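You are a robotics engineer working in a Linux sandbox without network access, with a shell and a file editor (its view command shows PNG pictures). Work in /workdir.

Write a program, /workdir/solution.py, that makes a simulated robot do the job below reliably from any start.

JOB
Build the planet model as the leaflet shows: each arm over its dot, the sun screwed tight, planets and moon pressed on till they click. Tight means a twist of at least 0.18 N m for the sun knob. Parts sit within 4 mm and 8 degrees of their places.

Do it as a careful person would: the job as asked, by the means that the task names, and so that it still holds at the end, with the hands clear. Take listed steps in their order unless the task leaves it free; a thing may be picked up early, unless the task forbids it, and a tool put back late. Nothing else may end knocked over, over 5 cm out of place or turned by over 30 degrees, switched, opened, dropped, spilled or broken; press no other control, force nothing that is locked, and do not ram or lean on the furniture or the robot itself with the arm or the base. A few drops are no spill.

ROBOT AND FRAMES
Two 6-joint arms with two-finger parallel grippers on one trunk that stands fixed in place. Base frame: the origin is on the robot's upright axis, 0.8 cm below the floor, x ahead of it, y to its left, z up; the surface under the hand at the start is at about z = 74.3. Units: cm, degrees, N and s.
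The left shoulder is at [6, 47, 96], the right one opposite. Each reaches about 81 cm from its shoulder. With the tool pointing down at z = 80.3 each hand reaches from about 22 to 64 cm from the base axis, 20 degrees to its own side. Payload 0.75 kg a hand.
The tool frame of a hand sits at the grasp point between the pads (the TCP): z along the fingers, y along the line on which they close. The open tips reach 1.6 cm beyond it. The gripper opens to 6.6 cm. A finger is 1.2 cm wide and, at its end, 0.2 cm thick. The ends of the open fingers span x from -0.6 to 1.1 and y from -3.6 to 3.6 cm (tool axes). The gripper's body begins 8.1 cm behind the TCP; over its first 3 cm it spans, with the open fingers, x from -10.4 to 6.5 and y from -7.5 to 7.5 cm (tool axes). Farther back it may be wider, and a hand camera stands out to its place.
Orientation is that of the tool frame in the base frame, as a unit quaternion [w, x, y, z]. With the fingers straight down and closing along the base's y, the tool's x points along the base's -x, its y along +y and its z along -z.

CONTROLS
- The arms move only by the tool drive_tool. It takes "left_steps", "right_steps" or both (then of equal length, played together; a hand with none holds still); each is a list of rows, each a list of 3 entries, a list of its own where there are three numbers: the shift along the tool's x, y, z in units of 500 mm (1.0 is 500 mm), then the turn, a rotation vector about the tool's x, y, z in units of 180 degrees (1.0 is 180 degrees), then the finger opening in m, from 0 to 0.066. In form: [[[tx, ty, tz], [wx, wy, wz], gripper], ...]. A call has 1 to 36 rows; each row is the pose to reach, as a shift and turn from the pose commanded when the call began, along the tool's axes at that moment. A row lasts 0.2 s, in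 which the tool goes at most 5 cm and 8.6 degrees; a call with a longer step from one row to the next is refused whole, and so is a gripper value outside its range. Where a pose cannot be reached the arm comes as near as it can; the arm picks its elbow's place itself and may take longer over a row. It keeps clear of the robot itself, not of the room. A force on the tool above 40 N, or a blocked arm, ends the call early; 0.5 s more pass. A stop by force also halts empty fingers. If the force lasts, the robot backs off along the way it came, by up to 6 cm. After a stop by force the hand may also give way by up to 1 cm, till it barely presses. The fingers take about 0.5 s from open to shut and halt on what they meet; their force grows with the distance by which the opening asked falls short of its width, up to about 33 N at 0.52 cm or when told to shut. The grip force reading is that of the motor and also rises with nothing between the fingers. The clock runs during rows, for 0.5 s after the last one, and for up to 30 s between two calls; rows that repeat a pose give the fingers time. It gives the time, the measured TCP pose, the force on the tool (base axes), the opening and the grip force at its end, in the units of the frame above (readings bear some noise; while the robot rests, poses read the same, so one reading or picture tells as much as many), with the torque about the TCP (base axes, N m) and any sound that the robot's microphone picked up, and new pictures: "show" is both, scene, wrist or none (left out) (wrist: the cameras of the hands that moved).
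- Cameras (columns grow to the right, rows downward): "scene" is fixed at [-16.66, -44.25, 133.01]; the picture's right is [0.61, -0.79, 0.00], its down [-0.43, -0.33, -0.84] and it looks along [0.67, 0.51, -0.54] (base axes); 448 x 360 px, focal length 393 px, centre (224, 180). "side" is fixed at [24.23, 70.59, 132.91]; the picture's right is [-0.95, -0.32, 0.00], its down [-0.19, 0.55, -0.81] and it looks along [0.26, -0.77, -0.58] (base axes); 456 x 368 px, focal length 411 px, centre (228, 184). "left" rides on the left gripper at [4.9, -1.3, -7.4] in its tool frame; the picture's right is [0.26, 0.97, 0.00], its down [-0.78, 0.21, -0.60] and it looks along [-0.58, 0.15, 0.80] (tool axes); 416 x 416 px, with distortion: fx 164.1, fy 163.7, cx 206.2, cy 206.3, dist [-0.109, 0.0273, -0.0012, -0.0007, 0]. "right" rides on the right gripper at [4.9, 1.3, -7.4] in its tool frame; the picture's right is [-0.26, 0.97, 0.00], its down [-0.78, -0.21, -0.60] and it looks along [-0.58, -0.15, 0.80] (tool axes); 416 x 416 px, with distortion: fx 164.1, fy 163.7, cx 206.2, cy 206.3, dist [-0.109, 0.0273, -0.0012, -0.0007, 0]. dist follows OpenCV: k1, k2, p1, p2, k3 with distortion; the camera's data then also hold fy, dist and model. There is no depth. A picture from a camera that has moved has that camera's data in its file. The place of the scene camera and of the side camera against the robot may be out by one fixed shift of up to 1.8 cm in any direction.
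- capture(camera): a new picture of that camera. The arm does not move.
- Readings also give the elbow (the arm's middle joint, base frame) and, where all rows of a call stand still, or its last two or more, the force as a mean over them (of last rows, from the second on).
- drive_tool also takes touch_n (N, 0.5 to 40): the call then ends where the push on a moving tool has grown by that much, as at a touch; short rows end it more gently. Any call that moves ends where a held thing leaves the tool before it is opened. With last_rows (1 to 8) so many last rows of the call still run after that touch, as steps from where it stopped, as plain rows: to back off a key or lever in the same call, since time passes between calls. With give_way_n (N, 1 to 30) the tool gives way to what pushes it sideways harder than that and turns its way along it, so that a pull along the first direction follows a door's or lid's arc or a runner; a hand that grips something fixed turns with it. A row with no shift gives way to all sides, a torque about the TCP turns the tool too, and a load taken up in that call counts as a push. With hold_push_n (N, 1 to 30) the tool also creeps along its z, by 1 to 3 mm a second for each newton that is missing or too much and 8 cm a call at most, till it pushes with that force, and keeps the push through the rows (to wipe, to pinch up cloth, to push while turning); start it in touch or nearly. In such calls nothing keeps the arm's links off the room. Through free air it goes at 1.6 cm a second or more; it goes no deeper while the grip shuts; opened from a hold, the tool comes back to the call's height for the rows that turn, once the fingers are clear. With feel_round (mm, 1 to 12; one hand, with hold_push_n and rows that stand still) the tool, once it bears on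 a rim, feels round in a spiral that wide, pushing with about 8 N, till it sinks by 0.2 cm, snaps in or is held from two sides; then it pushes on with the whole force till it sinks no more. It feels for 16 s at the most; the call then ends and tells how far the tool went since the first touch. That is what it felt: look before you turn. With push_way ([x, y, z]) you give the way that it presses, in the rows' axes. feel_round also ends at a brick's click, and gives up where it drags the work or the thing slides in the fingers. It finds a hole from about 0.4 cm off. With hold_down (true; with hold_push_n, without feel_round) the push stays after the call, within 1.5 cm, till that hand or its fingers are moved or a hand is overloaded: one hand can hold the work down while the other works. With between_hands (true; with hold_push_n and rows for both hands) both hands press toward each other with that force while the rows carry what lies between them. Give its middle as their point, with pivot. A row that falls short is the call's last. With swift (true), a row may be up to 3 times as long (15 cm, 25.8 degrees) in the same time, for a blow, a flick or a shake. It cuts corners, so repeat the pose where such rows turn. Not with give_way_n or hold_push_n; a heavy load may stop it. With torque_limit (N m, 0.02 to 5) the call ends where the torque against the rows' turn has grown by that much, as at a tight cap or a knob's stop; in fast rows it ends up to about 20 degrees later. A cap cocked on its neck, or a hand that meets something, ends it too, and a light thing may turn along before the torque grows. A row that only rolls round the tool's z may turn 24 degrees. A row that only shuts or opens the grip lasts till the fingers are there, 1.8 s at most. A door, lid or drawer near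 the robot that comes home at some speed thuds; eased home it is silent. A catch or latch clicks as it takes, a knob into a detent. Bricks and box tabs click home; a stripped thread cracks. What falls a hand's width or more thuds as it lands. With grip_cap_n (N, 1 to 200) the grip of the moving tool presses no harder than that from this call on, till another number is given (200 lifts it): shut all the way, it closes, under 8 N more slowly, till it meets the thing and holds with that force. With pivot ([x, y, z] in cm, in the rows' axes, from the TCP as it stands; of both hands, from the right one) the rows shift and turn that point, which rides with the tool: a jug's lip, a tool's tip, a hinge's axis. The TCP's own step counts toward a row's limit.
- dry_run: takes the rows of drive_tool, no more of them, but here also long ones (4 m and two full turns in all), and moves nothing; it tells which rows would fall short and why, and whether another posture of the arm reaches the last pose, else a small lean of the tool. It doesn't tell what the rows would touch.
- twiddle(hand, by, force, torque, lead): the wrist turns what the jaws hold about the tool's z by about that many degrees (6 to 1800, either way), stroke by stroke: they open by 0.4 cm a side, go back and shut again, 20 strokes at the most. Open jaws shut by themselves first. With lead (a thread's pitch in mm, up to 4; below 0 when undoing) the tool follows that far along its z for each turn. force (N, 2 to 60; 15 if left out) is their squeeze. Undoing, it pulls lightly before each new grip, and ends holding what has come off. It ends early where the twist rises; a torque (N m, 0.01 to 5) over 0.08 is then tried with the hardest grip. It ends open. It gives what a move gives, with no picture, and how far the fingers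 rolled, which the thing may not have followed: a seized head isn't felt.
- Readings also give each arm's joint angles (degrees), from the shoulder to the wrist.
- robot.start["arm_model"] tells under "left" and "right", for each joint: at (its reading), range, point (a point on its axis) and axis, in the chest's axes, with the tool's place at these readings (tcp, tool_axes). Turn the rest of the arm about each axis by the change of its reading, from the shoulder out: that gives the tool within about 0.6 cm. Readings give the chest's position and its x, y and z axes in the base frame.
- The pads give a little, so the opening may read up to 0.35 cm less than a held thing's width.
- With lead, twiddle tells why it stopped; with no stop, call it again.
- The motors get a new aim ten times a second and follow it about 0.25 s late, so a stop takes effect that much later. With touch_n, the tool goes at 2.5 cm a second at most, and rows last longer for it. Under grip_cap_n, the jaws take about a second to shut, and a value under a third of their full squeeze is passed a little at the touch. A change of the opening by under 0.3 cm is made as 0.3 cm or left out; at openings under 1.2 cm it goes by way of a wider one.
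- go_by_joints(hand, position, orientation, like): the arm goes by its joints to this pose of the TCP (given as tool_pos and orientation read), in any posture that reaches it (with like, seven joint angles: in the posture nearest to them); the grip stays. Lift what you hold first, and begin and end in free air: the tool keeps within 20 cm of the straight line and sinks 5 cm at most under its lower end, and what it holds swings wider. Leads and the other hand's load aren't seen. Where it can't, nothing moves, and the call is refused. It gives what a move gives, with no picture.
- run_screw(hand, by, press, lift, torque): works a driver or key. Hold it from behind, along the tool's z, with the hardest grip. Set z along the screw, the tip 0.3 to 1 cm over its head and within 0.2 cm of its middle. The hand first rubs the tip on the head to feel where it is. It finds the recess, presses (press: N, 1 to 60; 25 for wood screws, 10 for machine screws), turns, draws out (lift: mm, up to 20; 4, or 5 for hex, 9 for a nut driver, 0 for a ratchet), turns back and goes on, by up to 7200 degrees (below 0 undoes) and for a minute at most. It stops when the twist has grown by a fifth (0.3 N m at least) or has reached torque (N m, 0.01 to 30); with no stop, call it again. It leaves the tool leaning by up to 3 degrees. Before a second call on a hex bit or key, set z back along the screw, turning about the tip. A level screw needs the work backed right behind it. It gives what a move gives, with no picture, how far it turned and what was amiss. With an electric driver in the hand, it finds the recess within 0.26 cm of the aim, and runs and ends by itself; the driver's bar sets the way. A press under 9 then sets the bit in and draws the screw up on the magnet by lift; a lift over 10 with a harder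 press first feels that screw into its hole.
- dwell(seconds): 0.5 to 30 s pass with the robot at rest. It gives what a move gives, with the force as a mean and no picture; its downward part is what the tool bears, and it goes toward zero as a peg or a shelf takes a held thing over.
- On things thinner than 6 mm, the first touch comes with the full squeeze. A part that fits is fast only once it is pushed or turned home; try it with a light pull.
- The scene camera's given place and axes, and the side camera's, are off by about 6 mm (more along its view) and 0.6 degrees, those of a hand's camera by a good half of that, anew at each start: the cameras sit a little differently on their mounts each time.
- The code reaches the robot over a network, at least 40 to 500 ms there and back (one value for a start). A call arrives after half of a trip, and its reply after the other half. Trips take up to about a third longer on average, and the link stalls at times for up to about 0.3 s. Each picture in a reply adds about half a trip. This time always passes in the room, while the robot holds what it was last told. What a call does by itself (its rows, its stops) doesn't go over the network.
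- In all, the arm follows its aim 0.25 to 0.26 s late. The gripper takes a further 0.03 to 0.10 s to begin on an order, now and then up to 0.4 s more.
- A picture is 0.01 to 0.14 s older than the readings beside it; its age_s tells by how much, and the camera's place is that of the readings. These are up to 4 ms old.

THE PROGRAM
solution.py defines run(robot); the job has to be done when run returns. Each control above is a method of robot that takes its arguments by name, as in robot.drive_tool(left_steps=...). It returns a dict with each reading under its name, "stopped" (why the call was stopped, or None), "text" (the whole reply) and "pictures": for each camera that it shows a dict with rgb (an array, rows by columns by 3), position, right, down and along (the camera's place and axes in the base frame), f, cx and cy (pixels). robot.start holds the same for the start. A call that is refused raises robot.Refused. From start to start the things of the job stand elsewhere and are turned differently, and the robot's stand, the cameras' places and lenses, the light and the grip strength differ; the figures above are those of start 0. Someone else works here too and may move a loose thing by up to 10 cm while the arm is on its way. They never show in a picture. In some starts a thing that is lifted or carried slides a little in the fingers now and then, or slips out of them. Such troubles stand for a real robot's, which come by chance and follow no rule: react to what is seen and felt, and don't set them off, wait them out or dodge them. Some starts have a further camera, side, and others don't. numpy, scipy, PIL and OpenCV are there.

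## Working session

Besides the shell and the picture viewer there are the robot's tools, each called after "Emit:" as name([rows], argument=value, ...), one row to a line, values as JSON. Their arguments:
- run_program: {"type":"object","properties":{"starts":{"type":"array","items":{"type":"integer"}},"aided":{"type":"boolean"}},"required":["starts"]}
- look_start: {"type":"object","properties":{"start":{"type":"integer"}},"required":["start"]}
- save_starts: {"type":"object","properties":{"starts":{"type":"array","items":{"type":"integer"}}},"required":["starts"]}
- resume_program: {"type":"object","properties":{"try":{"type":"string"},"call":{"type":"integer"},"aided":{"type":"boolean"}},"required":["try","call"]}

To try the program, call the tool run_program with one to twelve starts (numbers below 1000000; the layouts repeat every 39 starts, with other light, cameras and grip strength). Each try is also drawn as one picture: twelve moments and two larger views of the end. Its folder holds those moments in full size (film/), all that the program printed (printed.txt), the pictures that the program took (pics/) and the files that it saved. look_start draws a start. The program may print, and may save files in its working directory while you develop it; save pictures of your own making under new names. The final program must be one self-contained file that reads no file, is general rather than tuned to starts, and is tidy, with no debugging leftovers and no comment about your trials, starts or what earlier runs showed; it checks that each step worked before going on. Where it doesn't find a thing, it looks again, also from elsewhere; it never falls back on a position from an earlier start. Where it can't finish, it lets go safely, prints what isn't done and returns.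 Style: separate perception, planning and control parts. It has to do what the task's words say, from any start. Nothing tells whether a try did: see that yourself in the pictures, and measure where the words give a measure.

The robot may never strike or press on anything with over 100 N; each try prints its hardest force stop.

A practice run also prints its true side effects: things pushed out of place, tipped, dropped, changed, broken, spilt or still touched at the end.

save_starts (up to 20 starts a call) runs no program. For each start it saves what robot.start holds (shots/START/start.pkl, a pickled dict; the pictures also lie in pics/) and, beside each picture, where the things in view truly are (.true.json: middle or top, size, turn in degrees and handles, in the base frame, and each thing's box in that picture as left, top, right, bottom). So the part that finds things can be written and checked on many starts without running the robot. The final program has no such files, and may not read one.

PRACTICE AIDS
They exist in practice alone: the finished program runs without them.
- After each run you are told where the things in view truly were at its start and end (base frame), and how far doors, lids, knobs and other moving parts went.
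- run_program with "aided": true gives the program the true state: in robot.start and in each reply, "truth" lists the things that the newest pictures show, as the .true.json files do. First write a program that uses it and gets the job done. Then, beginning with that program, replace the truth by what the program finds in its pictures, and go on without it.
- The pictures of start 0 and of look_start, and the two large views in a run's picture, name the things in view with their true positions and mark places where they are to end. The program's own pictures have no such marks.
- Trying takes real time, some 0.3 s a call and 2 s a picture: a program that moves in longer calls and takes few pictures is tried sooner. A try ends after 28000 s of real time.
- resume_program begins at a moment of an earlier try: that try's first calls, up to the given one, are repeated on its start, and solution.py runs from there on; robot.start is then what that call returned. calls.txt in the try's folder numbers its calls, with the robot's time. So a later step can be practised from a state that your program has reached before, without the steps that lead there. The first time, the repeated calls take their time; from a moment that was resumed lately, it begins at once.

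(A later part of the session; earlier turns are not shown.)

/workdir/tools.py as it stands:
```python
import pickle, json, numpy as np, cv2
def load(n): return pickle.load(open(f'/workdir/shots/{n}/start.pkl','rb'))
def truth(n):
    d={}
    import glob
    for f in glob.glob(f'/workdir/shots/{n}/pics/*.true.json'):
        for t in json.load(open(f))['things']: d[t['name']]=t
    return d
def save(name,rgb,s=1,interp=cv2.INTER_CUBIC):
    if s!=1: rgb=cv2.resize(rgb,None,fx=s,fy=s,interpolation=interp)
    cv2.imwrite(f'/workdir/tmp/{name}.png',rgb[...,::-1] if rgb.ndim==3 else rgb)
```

View /workdir/tmp/a.png

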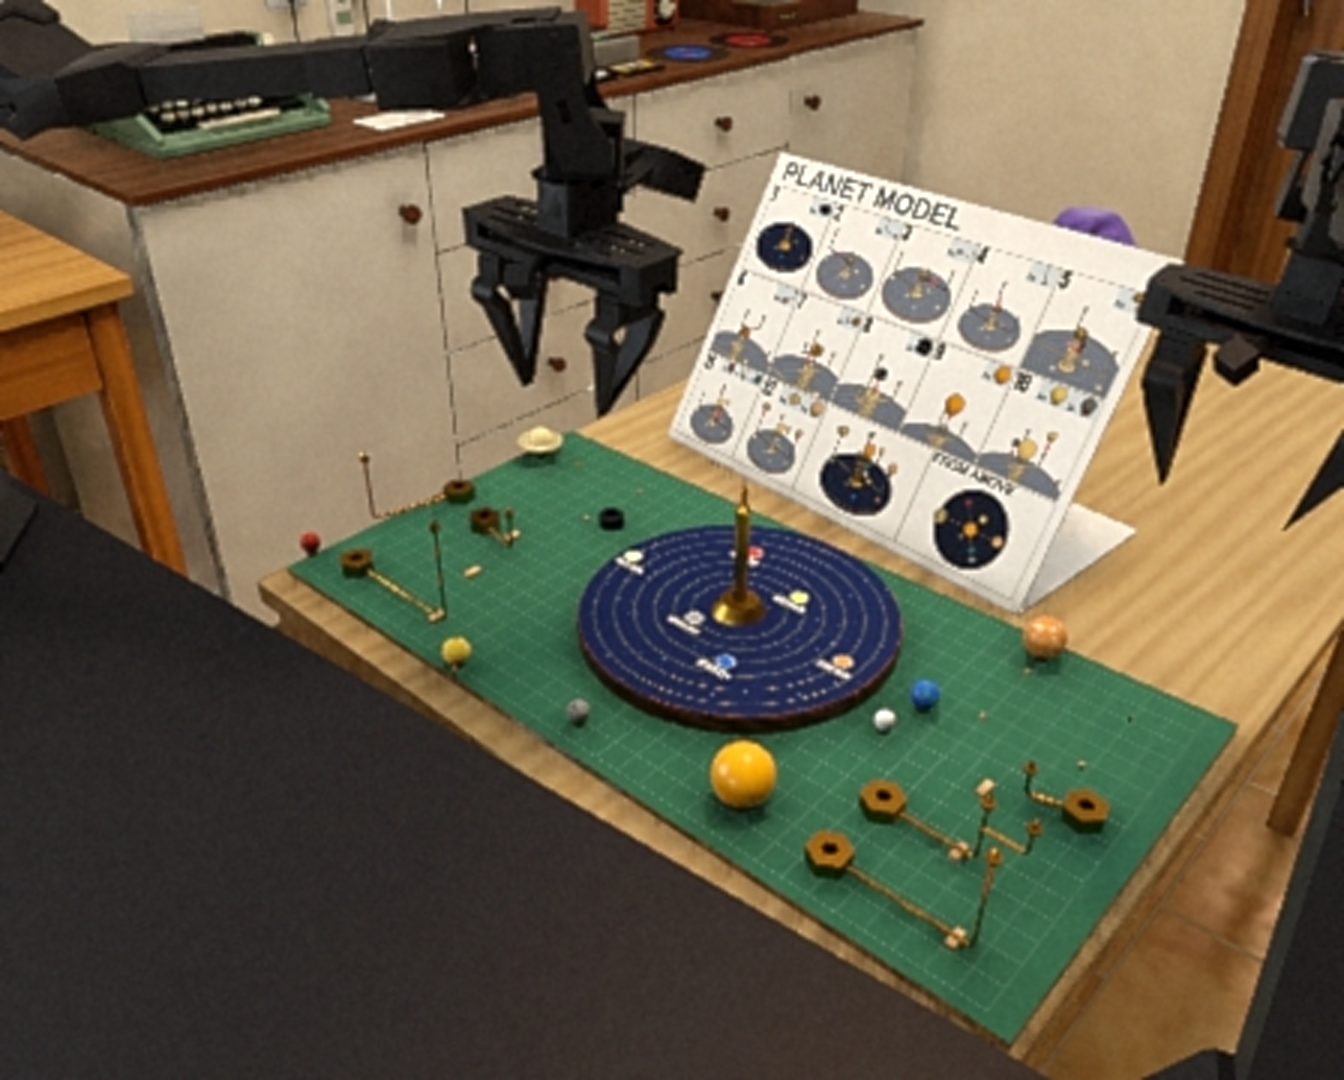

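View /workdir/tmp/b.png

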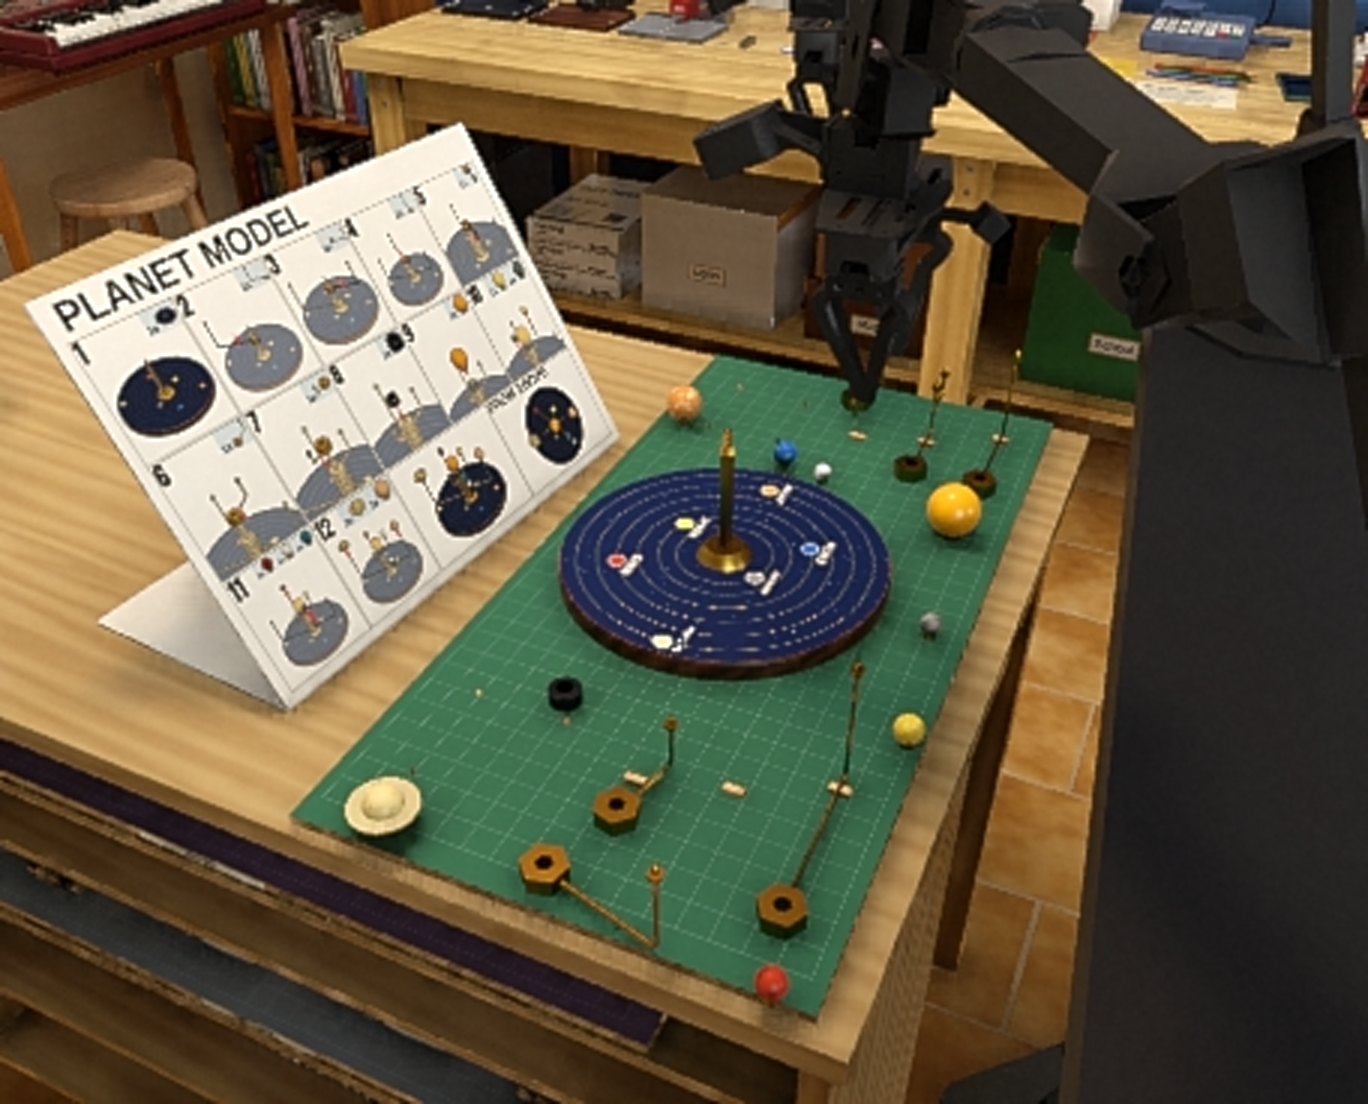

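View /workdir/tmp/c.png

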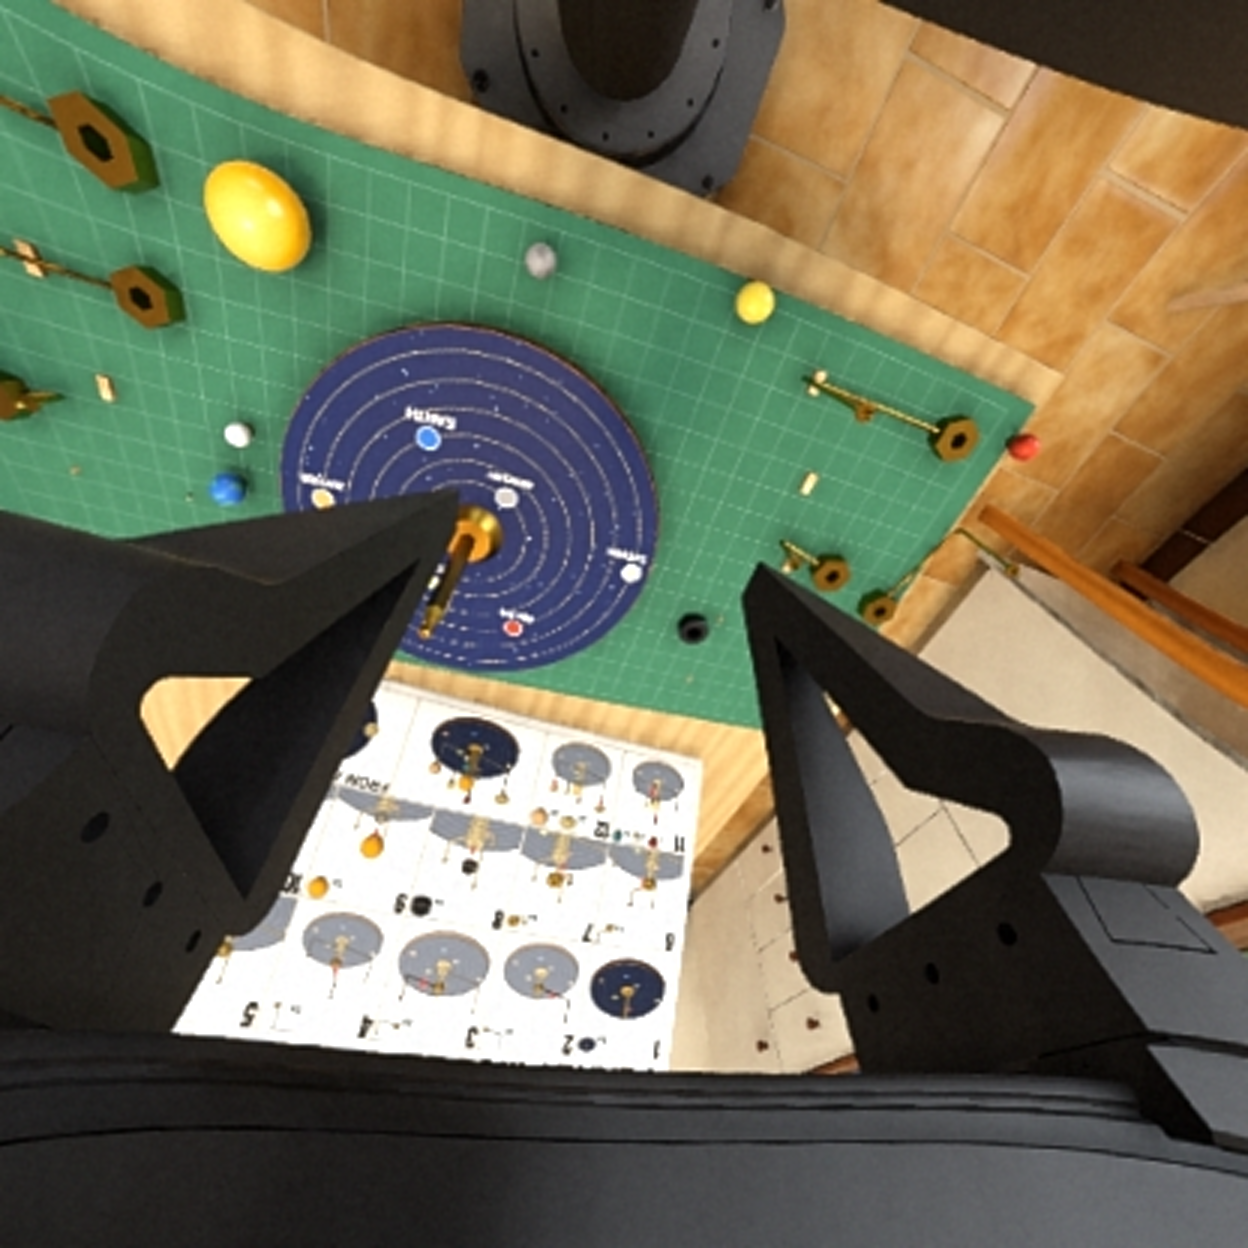

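```bash
cd /workdir; python3 -c "
from tools import *
for k,rng in enumerate([range(1,13),range(13,25),range(25,37)]):
    ims=[]
    for n in rng:
        s=load(n); im=cv2.resize(s['pictures']['scene']['rgb'],(448,360)).copy(); cv2.putText(im,str(n),(5,25),0,0.8,(255,0,0),2); ims.append(im)
    save(f'm{k}',np.vstack([np.hstack(ims[i:i+4]) for i in (0,4,8)]))
for n in range(39):
    s=load(n); print(n,[ (c,p['rgb'].shape[:2],p['f']) for c,p in s['pictures'].items()], s['pictures']['side']['position'], s['arm_model']['left']['point'][1])
"
```

```text
0 [('scene', (360, 448), 393.4), ('right', (416, 416), 164.1), ('left', (416, 416), 164.1), ('side', (368, 456), 410.6)] [ 24.23  70.59 132.91] [6.0, 47.0, 0.0]
1 [('scene', (360, 448), 434.5), ('right', (416, 416), 164.1), ('left', (416, 416), 164.1), ('side', (368, 456), 427.2)] [ 26.42  74.   135.04] [6.0, 47.0, 0.0]
2 [('scene', (360, 448), 423.3), ('right', (416, 416), 164.1), ('left', (416, 416), 164.1), ('side', (368, 456), 387.8)] [ -0.81 -42.48 157.24] [6.0, 47.0, 0.0]
3 [('scene', (360, 448), 421.0), ('right', (416, 416), 164.1), ('left', (416, 416), 164.1), ('side', (368, 456), 383.2)] [ 94.39  45.32 143.75] [6.0, 47.0, 0.0]
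4 [('scene', (360, 448), 486.8), ('right', (416, 416), 164.1), ('left', (416, 416), 164.1), ('side', (368, 456), 458.1)] [ 32.24  77.   135.24] [6.0, 47.0, 0.0]
5 [('scene', (360, 448), 402.8), ('right', (416, 416), 164.1), ('left', (416, 416), 164.1), ('side', (368, 456), 435.9)] [106.89   4.49 142.1 ] [6.0, 47.0, 0.0]
6 [('scene', (360, 448), 494.5), ('right', (416, 416), 164.1), ('left', (416, 416), 164.1), ('side', (368, 456), 408.1)] [106.77  43.93 135.69] [6.0, 47.0, 0.0]
7 [('scene', (360, 448), 430.5), ('right', (416, 416), 164.1), ('left', (416, 416), 164.1), ('side', (368, 456), 426.7)] [ 20.07 -53.11 154.38] [6.0, 47.0, 0.0]
8 [('scene', (360, 448), 374.9), ('right', (416, 416), 164.1), ('left', (416, 416), 164.1), ('side', (368, 456), 505.5)] [ -7.56  76.95 219.02] [6.0, 47.0, 0.0]
9 [('scene', (360, 448), 358.2), ('right', (416, 416), 164.1), ('left', (416, 416), 164.1), ('side', (368, 456), 505.5)] [117.51  10.02 180.41] [6.0, 47.0, 0.0]
10 [('scene', (360, 448), 417.6), ('right', (416, 416), 164.1), ('left', (416, 416), 164.1), ('side', (368, 456), 426.7)] [ 25.04 -55.08 150.9 ] [6.0, 47.0, 0.0]
11 [('scene', (360, 448), 494.5), ('right', (416, 416), 164.1), ('left', (416, 416), 164.1), ('side', (368, 456), 444.2)] [101.66  -6.68 151.66] [6.0, 47.0, 0.0]
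12 [('scene', (360, 448), 439.5), ('right', (416, 416), 164.1), ('left', (416, 416), 164.1), ('side', (368, 456), 505.5)] [ -4.95  75.94 174.89] [6.0, 47.0, 0.0]
13 [('scene', (360, 448), 494.5), ('right', (416, 416), 164.1), ('left', (416, 416), 164.1), ('side', (368, 456), 400.5)] [ 94.97  28.94 147.5 ] [6.0, 47.0, 0.0]
14 [('scene', (360, 448), 446.6), ('right', (416, 416), 164.1), ('left', (416, 416), 164.1), ('side', (368, 456), 414.3)] [111.06 -33.3  134.38] [6.0, 47.0, 0.0]
15 [('scene', (360, 448), 463.5), ('right', (416, 416), 164.1), ('left', (416, 416), 164.1), ('side', (368, 456), 505.5)] [ 35.79 -97.94 168.32] [6.0, 47.0, 0.0]
16 [('scene', (360, 448), 417.3), ('right', (416, 416), 164.1), ('left', (416, 416), 164.1), ('side', (368, 456), 406.1)] [ 49.7  -64.2  148.22] [6.0, 47.0, 0.0]
17 [('scene', (360, 448), 364.9), ('right', (416, 416), 164.1), ('left', (416, 416), 164.1), ('side', (368, 456), 505.5)] [  13.73 -107.08  203.97] [6.0, 47.0, 0.0]
18 [('scene', (360, 448), 396.2), ('right', (416, 416), 164.1), ('left', (416, 416), 164.1), ('side', (368, 456), 415.1)] [ 32.23  69.1  149.69] [6.0, 47.0, 0.0]
19 [('scene', (360, 448), 395.8), ('right', (416, 416), 164.1), ('left', (416, 416), 164.1), ('side', (368, 456), 405.2)] [ 15.81 -38.53 160.05] [6.0, 47.0, 0.0]
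20 [('scene', (360, 448), 386.0), ('right', (416, 416), 164.1), ('left', (416, 416), 164.1), ('side', (368, 456), 414.2)] [ 18.01 -64.68 142.59] [6.0, 47.0, 0.0]
21 [('scene', (360, 448), 428.0), ('right', (416, 416), 164.1), ('left', (416, 416), 164.1), ('side', (368, 456), 505.5)] [126.28 -58.32 164.6 ] [6.0, 47.0, 0.0]
22 [('scene', (360, 448), 443.7), ('right', (416, 416), 164.1), ('left', (416, 416), 164.1), ('side', (368, 456), 384.7)] [ 20.16   7.8  176.74] [6.0, 47.0, 0.0]
23 [('scene', (360, 448), 420.7), ('right', (416, 416), 164.1), ('left', (416, 416), 164.1), ('side', (368, 456), 398.5)] [ 38.07  57.84 149.76] [6.0, 47.0, 0.0]
24 [('scene', (360, 448), 471.4), ('right', (416, 416), 164.1), ('left', (416, 416), 164.1), ('side', (368, 456), 422.2)] [ 93.2   -6.41 155.42] [6.0, 47.0, 0.0]
25 [('scene', (360, 448), 377.4), ('right', (416, 416), 164.1), ('left', (416, 416), 164.1), ('side', (368, 456), 423.2)] [101.73 -26.81 146.06] [6.0, 47.0, 0.0]
26 [('scene', (360, 448), 363.6), ('right', (416, 416), 164.1), ('left', (416, 416), 164.1), ('side', (368, 456), 505.5)] [-34.72  70.83 214.19] [6.0, 47.0, 0.0]
27 [('scene', (360, 448), 476.6), ('right', (416, 416), 164.1), ('left', (416, 416), 164.1), ('side', (368, 456), 435.9)] [107.18  32.27 138.37] [6.0, 47.0, 0.0]
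28 [('scene', (360, 448), 354.2), ('right', (416, 416), 164.1), ('left', (416, 416), 164.1), ('side', (368, 456), 400.1)] [ 55.4  -63.05 146.33] [6.0, 47.0, 0.0]
29 [('scene', (360, 448), 402.9), ('right', (416, 416), 164.1), ('left', (416, 416), 164.1), ('side', (368, 456), 430.7)] [105.16  38.5  132.64] [6.0, 47.0, 0.0]
30 [('scene', (360, 448), 398.8), ('right', (416, 416), 164.1), ('left', (416, 416), 164.1), ('side', (368, 456), 435.7)] [ 95.17   5.03 151.67] [6.0, 47.0, 0.0]
31 [('scene', (360, 448), 401.7), ('right', (416, 416), 164.1), ('left', (416, 416), 164.1), ('side', (368, 456), 505.5)] [-51.95  74.96 201.17] [6.0, 47.0, 0.0]
32 [('scene', (360, 448), 419.4), ('right', (416, 416), 164.1), ('left', (416, 416), 164.1), ('side', (368, 456), 454.0)] [103.78   0.68 151.65] [6.0, 47.0, 0.0]
33 [('scene', (360, 448), 415.6), ('right', (416, 416), 164.1), ('left', (416, 416), 164.1), ('side', (368, 456), 422.3)] [ 93.15 -44.25 144.18] [6.0, 47.0, 0.0]
34 [('scene', (360, 448), 494.5), ('right', (416, 416), 164.1), ('left', (416, 416), 164.1), ('side', (368, 456), 441.9)] [ 28.5   74.51 134.75] [6.0, 47.0, 0.0]
35 [('scene', (360, 448), 429.7), ('right', (416, 416), 164.1), ('left', (416, 416), 164.1), ('side', (368, 456), 455.7)] [-13.12 -45.31 135.5 ] [6.0, 47.0, 0.0]
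36 [('scene', (360, 448), 494.5), ('right', (416, 416), 164.1), ('left', (416, 416), 164.1), ('side', (368, 456), 437.0)] [ 43.89 -65.   132.78] [6.0, 47.0, 0.0]
37 [('scene', (360, 448), 421.4), ('right', (416, 416), 164.1), ('left', (416, 416), 164.1), ('side', (368, 456), 482.6)] [ 21.67 -57.03 137.9 ] [6.0, 47.0, 0.0]
38 [('scene', (360, 448), 461.0), ('right', (416, 416), 164.1), ('left', (416, 416), 164.1), ('side', (368, 456), 505.5)] [  4.7    9.49 204.02] [6.0, 47.0, 0.0]
```

View /workdir/tmp/m0.png

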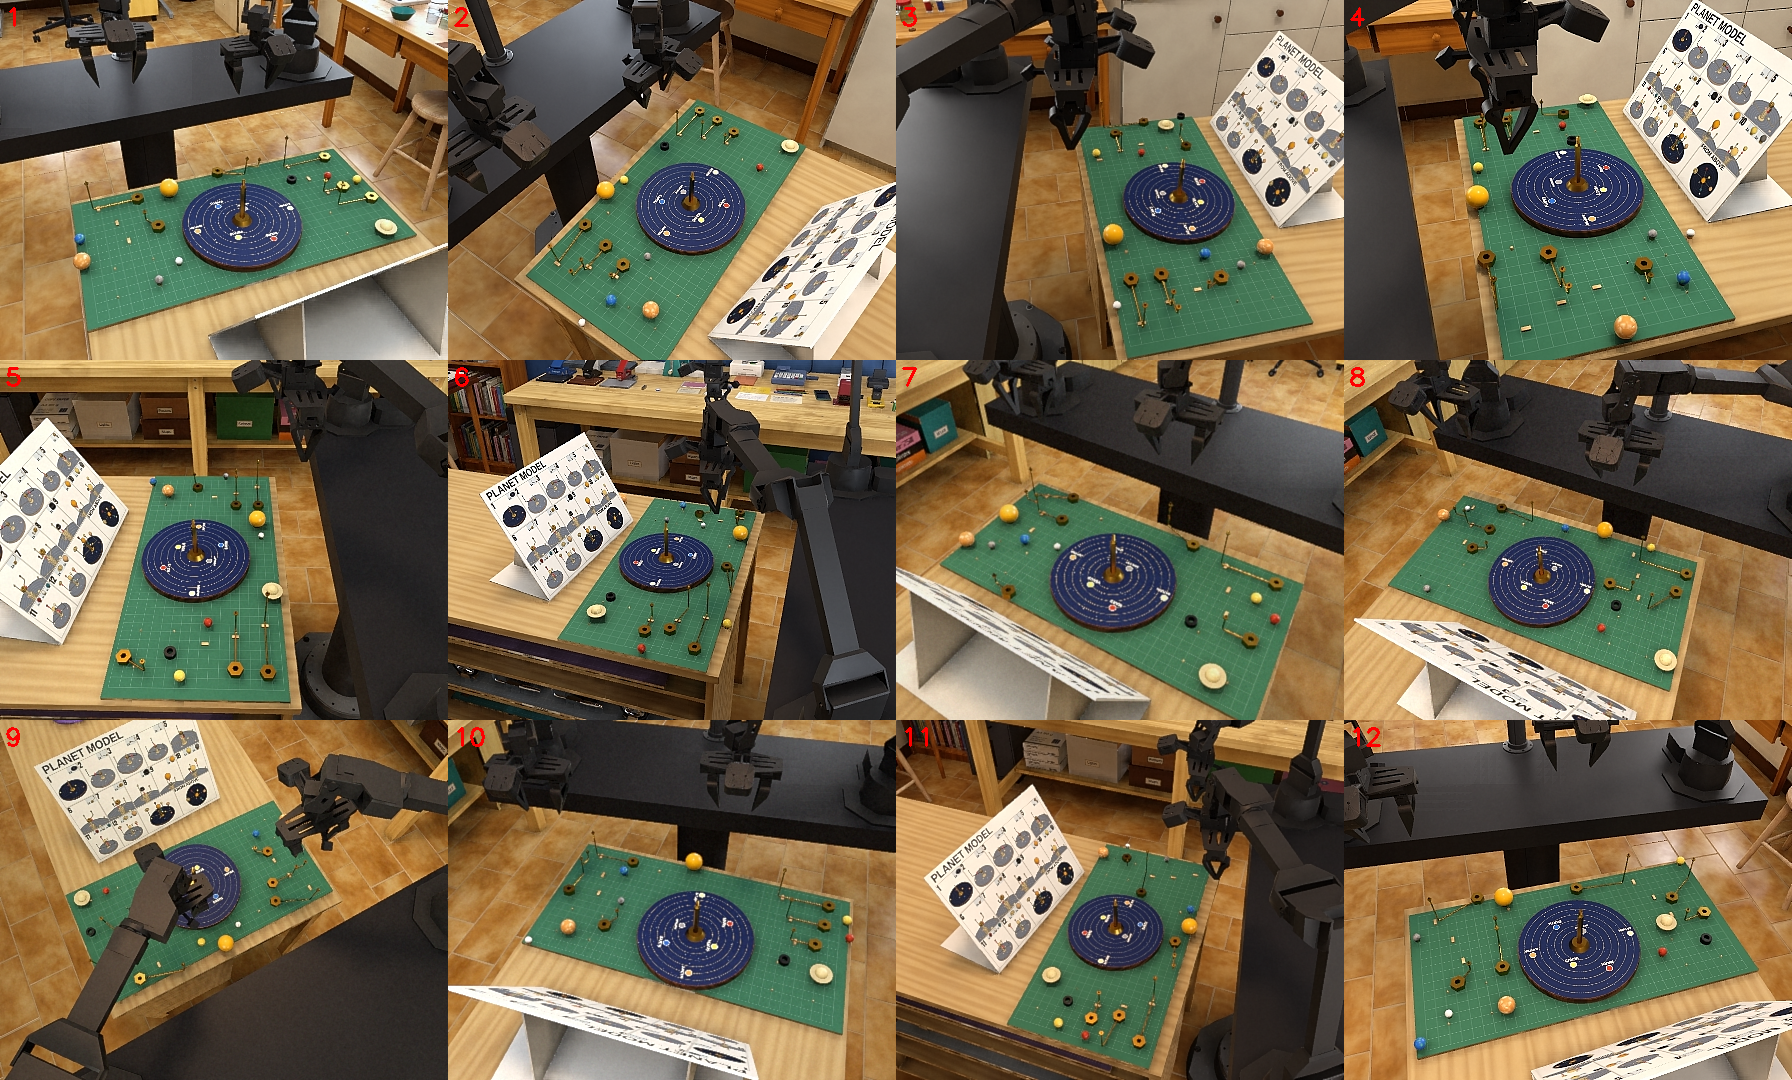

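```bash
cd /workdir; python3 -c "
from tools import *
names=list(truth(0))
for nm in names:
    T=[truth(n)[nm] for n in range(39)]
    c=np.array([t['centre'] for t in T]); 
    print(nm,'x',c[:,0].min(),c[:,0].max(),'y',c[:,1].min(),c[:,1].max(),'size',{tuple(t['size']) for t in T},'tilt',{t['tilt'] for t in T})
    if 'arm' in nm or 'dial' in nm: print('   yaw',[int(t['yaw']) for t in T])
print([truth(n)['star dial']['foot_top_z'][0] for n in range(39)])
"
python3 -c "import matplotlib; print(matplotlib.__version__)"; pip list 2>/dev/null | head -50; which gcc g++
```

```text
star dial x 45.9 55.5 y -7.4 9.9 size {(25.6, 25.6, 12.7)} tilt {0}
   yaw [-95, -91, -87, -84, -95, -89, -90, -88, -86, -91, 2, -95, -85, -96, -91, 101, -87, -85, -88, -87, -89, -95, -95, -94, -174, -88, -95, -91, -92, -88, -88, 179, -96, -94, -91, -93, -88, -85, -89]
saturn arm x 27.5 44.8 y 7.9 32.9 size {(13.4, 3.0, 10.0)} tilt {1, 3, 4}
   yaw [-95, -91, -87, -175, -95, -89, -90, -88, -89, -107, -96, -95, 93, -3, -91, -84, -87, -84, -88, -67, -89, -95, -95, -94, -83, -88, -95, -91, -92, -88, -88, -94, -96, -94, -91, -93, -88, -85, -95]
jupiter arm x 27.1 46.5 y -31.8 7.4 size {(11.8, 3.0, 8.7)} tilt {0, 1, 4, 5}
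   yaw [-95, -91, -81, -84, -93, -89, 107, -68, 88, -114, -96, -87, -63, -81, -91, -84, -102, 96, 90, -96, -89, -95, 91, -94, 120, -88, -81, 90, -92, -88, -85, -108, -96, -94, -91, -93, 68, -85, -89]
mars arm x 29.6 57.0 y 11.0 36.1 size {(10.2, 3.0, 7.4)} tilt {0}
   yaw [160, -95, -87, -84, -95, -89, -104, -112, -33, 72, -96, 77, 132, -7, -91, -84, -87, -84, 61, -87, -89, 84, -92, -94, -83, -88, -95, -91, -98, -88, -88, -92, -96, -94, -88, 93, -88, -76, 82]
earth arm x 28.8 55.0 y -31.7 14.5 size {(11.6, 3.0, 6.1)} tilt {1, 3, 6}
   yaw [-95, 71, -87, -84, -91, -89, 93, -88, -86, -91, 170, 96, -179, -123, -91, -84, 107, -84, -173, -87, -89, -95, -101, -94, -83, -15, -95, 145, -92, 1, 90, -92, -96, -94, -91, -93, -93, -172, -89]
venus arm x 31.3 59.9 y 1.7 40.5 size {(7.0, 3.0, 4.8)} tilt {0}
   yaw [-110, -91, -87, 98, 161, 150, -90, -88, 95, 24, -96, -95, -77, -156, -125, 3, 103, 100, -139, -87, 94, -6, -111, -168, -83, -88, 3, -91, 61, -149, 126, -92, 131, -175, -91, 11, 75, 75, -89]
mercury arm x 38.0 69.4 y -38.5 -8.9 size {(5.5, 3.0, 3.4)} tilt {0, 29}
   yaw [100, -149, -87, -145, -103, -72, -141, -97, 119, 59, 145, 106, 139, -64, 175, -115, -37, -156, -2, -87, -24, 171, -95, -94, 141, 16, 119, -97, -92, -64, -47, -129, 76, -59, 94, -153, -160, 13, -89]
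spacer collar x 30.5 61.7 y 6.9 42.9 size {(2.4, 2.4, 1.2)} tilt {0, 26, 31}
saturn ball x 29.9 67.1 y 7.0 44.1 size {(4.4, 4.4, 2.9)} tilt {0}
jupiter ball x 40.5 74.6 y -40.8 -8.2 size {(3.2, 3.2, 3.5)} tilt {0, 81, 56}
mars ball x 32.4 64.3 y 10.0 41.5 size {(1.8, 1.8, 2.1)} tilt {0}
earth ball x 26.4 68.5 y -39.5 7.0 size {(2.0, 2.0, 2.4)} tilt {0, 67}
moon ball x 26.6 65.8 y -39.9 0.4 size {(1.4, 1.4, 1.6)} tilt {0, 80, 79}
venus ball x 25.5 65.2 y -8.6 40.1 size {(1.9, 1.9, 2.3)} tilt {0}
mercury ball x 29.8 67.0 y -30.1 3.3 size {(1.6, 1.6, 1.9)} tilt {0, 74}
sun knob x 27.4 58.1 y -30.6 12.6 size {(4.2, 4.2, 4.3)} tilt {0}
[75.1, 73.5, 75.2, 74.1, 75.1, 73.6, 73.9, 75.1, 74.1, 74.0, 74.0, 73.6, 73.7, 73.6, 74.9, 74.7, 74.8, 73.5, 74.1, 73.4, 74.5, 74.7, 74.1, 74.7, 73.6, 74.8, 75.0, 73.4, 74.5, 75.0, 74.3, 74.7, 74.6, 74.3, 74.4, 73.5, 74.9, 75.0, 75.1]Traceback (most recent call last):
  File "<string>", line 1, in <module>
    import matplotlib; print(matplotlib.__version__)
    ^^^^^^^^^^^^^^^^^
ModuleNotFoundError: No module named 'matplotlib'
which: no gcc in (/usr/local/sbin:/usr/local/bin:/usr/sbin:/usr/bin:/sbin:/bin)
which: no g++ in (/usr/local/sbin:/usr/local/bin:/usr/sbin:/usr/bin:/sbin:/bin)
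```

Emit:
look_start(start=10)

```text
clock: 0.0
left_tool_pos: [33.89, 9.78, 97.82]
left_orientation: [-0.007, 0.003, 1.0, 0.009]
left_wrist_force: [0.1, 0.5, 0.1]
left_torque: [0.02, -0.02, 0.0]
left_width: 6.6
left_grasp_force: 0.0
left_joint angles: [53.2, 22.9, 0.0, 73.8, 0.0, 84.6, 52.8]
left_elbow: [16.29, 33.3, 121.3]
right_tool_pos: [43.48, -27.87, 98.63]
right_orientation: [-0.01, -0.002, 1.0, -0.005]
right_wrist_force: [-0.4, -0.5, -0.7]
right_torque: [-0.05, 0.01, 0.01]
right_width: 6.6
right_grasp_force: 0.1
right_joint angles: [27.1, 13.8, 0.0, 85.9, 0.0, 81.5, 26.8]
right_elbow: [17.49, -41.09, 123.7]
chest position: [0.01, 0.01, 96.01]
chest axes: [[1.0, 0.0, 0.0], [0.0, 1.0, 0.0], [0.0, 0.0, 1.0]]
pictures: runs/003_start10/pics/000_scene.png, runs/003_start10/pics/000_right.png, runs/003_start10/pics/000_left.png, runs/003_start10/pics/000_side.png
```

```bash
cd /workdir; python3 -c "
from tools import *
for n in range(39):
    for nm,t in truth(n).items():
        if t['tilt']>1: print(n,t)
print()
for n in range(39):
    T=truth(n)
    s=''
    for nm,t in T.items():
        c=t['centre']; dl=np.hypot(c[0]-6,c[1]-47); dr=np.hypot(c[0]-6,c[1]+47)
        if nm=='star dial': s+=f'dial L{dl:.0f} R{dr:.0f} '
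        elif min(dl,dr)>58: s+=f'{nm} {c[:2]} L{dl:.0f} R{dr:.0f}; '
    print(n,s)
"; python3 --version; python3 -c "
import pkgutil; print([m.name for m in pkgutil.iter_modules() if 'site-packages' in str(m.module_finder)])"
```

```text
1 {'name': 'earth arm', 'centre': [37.5, 14.5, 76.2], 'size': [11.6, 3.0, 6.1], 'yaw': 71.0, 'tilt': 6, 'foot_top_z': [72.6, 79.8], 'box': [150, 95, 217, 152]}
2 {'name': 'jupiter arm', 'centre': [36.5, -28.3, 79.3], 'size': [11.8, 3.0, 8.7], 'yaw': -81.0, 'tilt': 4, 'foot_top_z': [74.6, 84.0], 'box': [-19, 45, 19, 84]}
3 {'name': 'saturn arm', 'centre': [44.8, 32.3, 78.9], 'size': [13.4, 3.0, 10.0], 'yaw': -175.0, 'tilt': 3, 'foot_top_z': [73.5, 84.2], 'box': [254, 176, 299, 223]}
4 {'name': 'jupiter arm', 'centre': [27.1, -13.1, 79.3], 'size': [11.8, 3.0, 8.7], 'yaw': -93.0, 'tilt': 4, 'foot_top_z': [74.6, 84.0], 'box': [-22, 28, 94, 80]}
4 {'name': 'earth arm', 'centre': [37.1, -15.5, 77.8], 'size': [11.6, 3.0, 6.1], 'yaw': -91.0, 'tilt': 6, 'foot_top_z': [74.2, 81.4], 'box': [0, 110, 88, 135]}
6 {'name': 'jupiter arm', 'centre': [32.4, -2.2, 78.0], 'size': [11.8, 3.0, 8.7], 'yaw': 107.0, 'tilt': 4, 'foot_top_z': [73.3, 82.7], 'box': [145, 97, 220, 117]}
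6 {'name': 'earth arm', 'centre': [35.3, -31.0, 76.7], 'size': [11.6, 3.0, 6.1], 'yaw': 93.0, 'tilt': 3, 'foot_top_z': [73.4, 80.1], 'box': [-15, 67, 35, 87]}
6 {'name': 'jupiter ball', 'centre': [74.6, -34.0, 74.5], 'size': [3.2, 3.2, 3.5], 'yaw': -73.0, 'tilt': 56, 'foot_top_z': [71.6, 77.3]}
8 {'name': 'saturn arm', 'centre': [31.3, 18.3, 78.9], 'size': [13.4, 3.0, 10.0], 'yaw': -89.0, 'tilt': 3, 'foot_top_z': [73.5, 84.2], 'box': [244, 115, 306, 145]}
8 {'name': 'jupiter arm', 'centre': [30.7, -23.8, 78.2], 'size': [11.8, 3.0, 8.7], 'yaw': 88.0, 'tilt': 4, 'foot_top_z': [73.5, 82.9], 'box': [-34, -16, 67, 49]}
9 {'name': 'saturn arm', 'centre': [29.4, 24.4, 78.7], 'size': [13.4, 3.0, 10.0], 'yaw': -107.0, 'tilt': 4, 'foot_top_z': [73.3, 84.1], 'box': [223, 94, 281, 145]}
9 {'name': 'jupiter arm', 'centre': [30.4, -16.4, 78.1], 'size': [11.8, 3.0, 8.7], 'yaw': -114.0, 'tilt': 4, 'foot_top_z': [73.4, 82.8], 'box': [-18, 46, 40, 89]}
10 {'name': 'earth arm', 'centre': [39.3, -25.8, 76.7], 'size': [11.6, 3.0, 6.1], 'yaw': 170.0, 'tilt': 6, 'foot_top_z': [73.1, 80.3], 'box': [-12, 90, 17, 143]}
11 {'name': 'jupiter arm', 'centre': [46.5, -14.0, 77.7], 'size': [11.8, 3.0, 8.7], 'yaw': -87.0, 'tilt': 4, 'foot_top_z': [73.0, 82.4]}
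11 {'name': 'earth arm', 'centre': [33.4, 11.2, 76.3], 'size': [11.6, 3.0, 6.1], 'yaw': 96.0, 'tilt': 6, 'foot_top_z': [72.7, 79.9], 'box': [184, 147, 238, 167]}
12 {'name': 'saturn arm', 'centre': [31.1, 12.4, 78.4], 'size': [13.4, 3.0, 10.0], 'yaw': 93.0, 'tilt': 3, 'foot_top_z': [73.1, 83.8], 'box': [196, 132, 263, 166]}
12 {'name': 'jupiter arm', 'centre': [32.3, -20.5, 77.8], 'size': [11.8, 3.0, 8.7], 'yaw': -63.0, 'tilt': 4, 'foot_top_z': [73.1, 82.5], 'box': [26, 93, 108, 120]}
12 {'name': 'earth arm', 'centre': [45.6, -12.5, 76.4], 'size': [11.6, 3.0, 6.1], 'yaw': -179.0, 'tilt': 6, 'foot_top_z': [72.8, 80.0], 'box': [105, 153, 113, 163]}
13 {'name': 'saturn arm', 'centre': [42.8, 15.0, 78.4], 'size': [13.4, 3.0, 10.0], 'yaw': -3.0, 'tilt': 3, 'foot_top_z': [73.0, 83.7], 'box': [236, 150, 268, 232]}
13 {'name': 'jupiter arm', 'centre': [32.3, -28.0, 77.7], 'size': [11.8, 3.0, 8.7], 'yaw': -81.0, 'tilt': 4, 'foot_top_z': [73.0, 82.4], 'box': [-18, 49, 65, 81]}
13 {'name': 'earth arm', 'centre': [42.2, -29.4, 76.3], 'size': [11.6, 3.0, 6.1], 'yaw': -123.0, 'tilt': 6, 'foot_top_z': [72.7, 79.9], 'box': [-10, 108, 66, 156]}
14 {'name': 'earth ball', 'centre': [68.5, -28.9, 75.0], 'size': [2.0, 2.0, 2.4], 'yaw': 32.0, 'tilt': 67, 'foot_top_z': [73.4, 76.6]}
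15 {'name': 'mercury arm', 'centre': [69.4, -24.2, 76.4], 'size': [5.5, 3.0, 3.4], 'yaw': -115.0, 'tilt': 29, 'foot_top_z': [73.6, 79.3]}
16 {'name': 'jupiter arm', 'centre': [35.8, -27.4, 78.9], 'size': [11.8, 3.0, 8.7], 'yaw': -102.0, 'tilt': 4, 'foot_top_z': [74.2, 83.6], 'box': [-12, 85, 31, 112]}
16 {'name': 'earth arm', 'centre': [44.9, -25.7, 77.5], 'size': [11.6, 3.0, 6.1], 'yaw': 107.0, 'tilt': 6, 'foot_top_z': [73.9, 81.1], 'box': [-9, 145, 43, 165]}
16 {'name': 'spacer collar', 'centre': [30.8, 10.5, 75.1], 'size': [2.4, 2.4, 1.2], 'yaw': 72.0, 'tilt': 31, 'foot_top_z': [73.8, 76.4], 'box': [241, 88, 260, 109]}
17 {'name': 'jupiter arm', 'centre': [31.0, -2.5, 77.6], 'size': [11.8, 3.0, 8.7], 'yaw': 96.0, 'tilt': 4, 'foot_top_z': [72.9, 82.3], 'box': [3, 3, 106, 52]}
18 {'name': 'jupiter arm', 'centre': [35.5, -15.3, 78.2], 'size': [11.8, 3.0, 8.7], 'yaw': 90.0, 'tilt': 4, 'foot_top_z': [73.5, 82.9], 'box': [22, 80, 96, 113]}
18 {'name': 'earth arm', 'centre': [50.4, -19.8, 76.8], 'size': [11.6, 3.0, 6.1], 'yaw': -173.0, 'tilt': 6, 'foot_top_z': [73.2, 80.4], 'box': [34, 145, 65, 168]}
18 {'name': 'moon ball', 'centre': [30.4, -6.1, 73.9], 'size': [1.4, 1.4, 1.6], 'yaw': -70.0, 'tilt': 80, 'foot_top_z': [72.8, 75.0], 'box': [108, 69, 119, 82]}
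19 {'name': 'jupiter arm', 'centre': [29.9, -15.0, 77.6], 'size': [11.8, 3.0, 8.7], 'yaw': -96.0, 'tilt': 4, 'foot_top_z': [72.9, 82.3], 'box': [-22, 27, 95, 82]}
22 {'name': 'jupiter arm', 'centre': [28.7, -11.8, 78.2], 'size': [11.8, 3.0, 8.7], 'yaw': 91.0, 'tilt': 4, 'foot_top_z': [73.5, 82.9], 'box': [-35, -19, 83, 50]}
22 {'name': 'earth arm', 'centre': [47.4, -17.6, 76.8], 'size': [11.6, 3.0, 6.1], 'yaw': -101.0, 'tilt': 6, 'foot_top_z': [73.2, 80.4], 'box': [-9, 140, 76, 166]}
24 {'name': 'jupiter arm', 'centre': [32.2, -23.7, 77.6], 'size': [11.8, 3.0, 8.7], 'yaw': 120.0, 'tilt': 5, 'foot_top_z': [72.8, 82.4], 'box': [-24, 18, 3, 46]}
25 {'name': 'earth arm', 'centre': [46.4, -16.5, 77.5], 'size': [11.6, 3.0, 6.1], 'yaw': -15.0, 'tilt': 6, 'foot_top_z': [73.9, 81.1], 'box': [72, 146, 87, 174]}
26 {'name': 'spacer collar', 'centre': [30.5, 12.4, 75.2], 'size': [2.4, 2.4, 1.2], 'yaw': -160.0, 'tilt': 26, 'foot_top_z': [74.0, 76.4], 'box': [210, 87, 226, 105]}
27 {'name': 'jupiter arm', 'centre': [35.0, 7.4, 77.5], 'size': [11.8, 3.0, 8.7], 'yaw': 90.0, 'tilt': 4, 'foot_top_z': [72.8, 82.2], 'box': [158, 103, 233, 140]}
27 {'name': 'earth arm', 'centre': [37.9, -16.3, 76.1], 'size': [11.6, 3.0, 6.1], 'yaw': 145.0, 'tilt': 6, 'foot_top_z': [72.5, 79.7], 'box': [36, 77, 66, 138]}
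29 {'name': 'earth arm', 'centre': [55.0, -28.6, 77.7], 'size': [11.6, 3.0, 6.1], 'yaw': 1.0, 'tilt': 6, 'foot_top_z': [74.1, 81.3], 'box': [21, 137, 40, 162]}
30 {'name': 'earth arm', 'centre': [28.8, 7.4, 77.0], 'size': [11.6, 3.0, 6.1], 'yaw': 90.0, 'tilt': 6, 'foot_top_z': [73.4, 80.6], 'box': [174, 105, 230, 128]}
30 {'name': 'mercury ball', 'centre': [67.0, -14.8, 74.2], 'size': [1.6, 1.6, 1.9], 'yaw': -31.0, 'tilt': 74, 'foot_top_z': [73.0, 75.4]}
31 {'name': 'saturn arm', 'centre': [33.3, 28.4, 79.5], 'size': [13.4, 3.0, 10.0], 'yaw': -94.0, 'tilt': 3, 'foot_top_z': [74.1, 84.8], 'box': [263, 136, 314, 167]}
31 {'name': 'jupiter arm', 'centre': [29.8, -26.0, 78.8], 'size': [11.8, 3.0, 8.7], 'yaw': -108.0, 'tilt': 4, 'foot_top_z': [74.1, 83.6], 'box': [-33, -12, 38, 49]}
35 {'name': 'jupiter ball', 'centre': [66.1, -26.5, 74.2], 'size': [3.2, 3.2, 3.5], 'yaw': -110.0, 'tilt': 81, 'foot_top_z': [71.8, 76.6]}
36 {'name': 'jupiter arm', 'centre': [33.2, -13.8, 79.0], 'size': [11.8, 3.0, 8.7], 'yaw': 68.0, 'tilt': 4, 'foot_top_z': [74.3, 83.7], 'box': [60, 108, 113, 155]}
36 {'name': 'earth arm', 'centre': [43.4, -15.3, 77.6], 'size': [11.6, 3.0, 6.1], 'yaw': -93.0, 'tilt': 6, 'foot_top_z': [74.0, 81.2]}
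36 {'name': 'moon ball', 'centre': [65.8, -19.5, 74.7], 'size': [1.4, 1.4, 1.6], 'yaw': 57.0, 'tilt': 79, 'foot_top_z': [73.7, 75.7]}
37 {'name': 'earth arm', 'centre': [49.1, -27.5, 77.7], 'size': [11.6, 3.0, 6.1], 'yaw': -172.0, 'tilt': 6, 'foot_top_z': [74.1, 81.3], 'box': [7, 144, 48, 177]}
38 {'name': 'saturn arm', 'centre': [27.5, 7.9, 79.8], 'size': [13.4, 3.0, 10.0], 'yaw': -95.0, 'tilt': 4, 'foot_top_z': [74.4, 85.2], 'box': [182, 30, 286, 104]}

0 dial L64 R60 
1 dial L62 R74 saturn ball [67.1, 36.2] L62 R103; moon ball [59.9, -6.9] L76 R67; mercury ball [63.1, -11.6] L82 R67; 
2 dial L69 R62 saturn ball [61.6, 25.6] L60 R91; mars ball [58.8, 14.8] L62 R81; 
3 dial L67 R68 venus arm [59.9, 22.6] L59 R88; jupiter ball [69.0, -15.8] L89 R70; earth ball [56.6, -16.1] L81 R59; mercury ball [63.1, -19.2] L87 R64; 
4 dial L60 R66 moon ball [62.3, -13.7] L83 R65; mercury ball [55.4, -12.4] L77 R60; 
5 dial L60 R66 jupiter ball [58.0, -20.3] L85 R58; earth ball [63.1, -25.1] L92 R61; 
6 dial L68 R61 spacer collar [58.5, 13.1] L62 R80; saturn ball [59.1, 20.0] L60 R85; jupiter ball [74.6, -34.0] L106 R70; 
7 dial L60 R67 mercury arm [62.5, -11.9] L82 R67; 
8 dial L68 R57 mars ball [53.3, 10.7] L60 R75; 
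9 dial L59 R67 
10 dial L62 R69 
11 dial L60 R69 saturn ball [61.5, 24.5] L60 R91; jupiter ball [61.0, -22.4] L89 R60; 
12 dial L60 R66 jupiter ball [59.3, -12.4] L80 R64; earth ball [63.6, -28.0] L95 R61; 
13 dial L64 R62 spacer collar [60.9, 19.5] L61 R86; saturn ball [60.7, 25.2] L59 R91; venus ball [55.2, 14.9] L59 R79; 
14 dial L63 R63 earth ball [68.5, -28.9] L98 R65; 
15 dial L68 R67 mercury arm [69.4, -24.2] L95 R67; 
16 dial L65 R66 moon ball [65.5, -32.3] L99 R61; mercury ball [65.3, -18.2] L88 R66; 
17 dial L56 R70 jupiter ball [64.2, -18.9] L88 R65; mercury ball [59.2, -19.5] L85 R60; 
18 dial L60 R69 jupiter ball [65.4, -19.9] L89 R65; earth ball [61.9, -24.7] L91 R60; 
19 dial L56 R67 jupiter ball [57.0, -8.2] L75 R64; 
20 dial L64 R65 mercury arm [64.2, -23.2] L91 R63; jupiter ball [65.5, -30.9] L98 R62; venus ball [57.8, 19.3] L59 R84; 
21 dial L72 R63 spacer collar [60.4, 26.1] L58 R91; saturn ball [65.6, 23.9] L64 R93; mars ball [61.1, 17.5] L63 R85; moon ball [65.0, -22.8] L91 R64; venus ball [54.6, 11.5] L60 R76; mercury ball [65.5, -27.7] L96 R63; 
22 dial L59 R67 moon ball [55.2, -11.9] L77 R60; 
23 dial L66 R58 
24 dial L61 R66 jupiter ball [58.2, -17.9] L83 R60; earth ball [56.6, -12.2] L78 R61; moon ball [63.6, -21.6] L90 R63; mercury ball [62.2, -25.7] L92 R60; 
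25 dial L61 R71 jupiter ball [66.5, -13.8] L86 R69; earth ball [66.0, -8.3] L82 R71; mercury ball [56.2, -17.7] L82 R58; sun knob [58.1, -10.6] L78 R64; 
26 dial L63 R66 saturn ball [62.8, 27.5] L60 R94; venus ball [59.4, 16.7] L61 R83; 
27 dial L63 R68 mercury arm [62.4, -24.3] L91 R61; moon ball [64.6, -15.0] L85 R67; mercury ball [57.7, -17.3] L83 R60; 
28 dial L69 R67 mars ball [61.0, 27.6] L58 R93; earth ball [64.1, -31.6] L98 R60; moon ball [56.9, -16.8] L82 R59; venus ball [62.2, 16.7] L64 R85; 
29 dial L62 R63 moon ball [62.2, -21.8] L89 R62; 
30 dial L59 R65 mercury ball [67.0, -14.8] L87 R69; 
31 dial L63 R66 mars ball [59.4, 20.6] L60 R86; 
32 dial L64 R71 venus ball [65.2, 20.2] L65 R90; mercury ball [63.9, -20.1] L89 R64; 
33 dial L66 R58 mars ball [58.7, 10.0] L64 R78; 
34 dial L64 R63 mercury ball [62.7, -22.9] L90 R62; 
35 dial L63 R68 jupiter ball [66.1, -26.5] L95 R64; mars ball [64.3, 33.6] L60 R99; moon ball [65.3, -29.3] L97 R62; mercury ball [63.5, -17.8] L87 R64; 
36 dial L57 R71 earth ball [56.3, -6.9] L74 R64; moon ball [65.8, -19.5] L89 R66; 
37 dial L62 R68 jupiter ball [59.5, -12.9] L80 R63; moon ball [65.2, -12.3] L84 R69; 
38 dial L68 R57 saturn ball [56.3, 14.3] L60 R79; jupiter ball [60.8, -23.4] L89 R60; 
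Python 3.13.15
['OpenGL', 'PIL', 'absl', 'etils', 'fsspec', 'glfw', 'importlib_resources', 'mujoco', 'numpy', 'scipy', 'typing_extensions', 'zipp']
```

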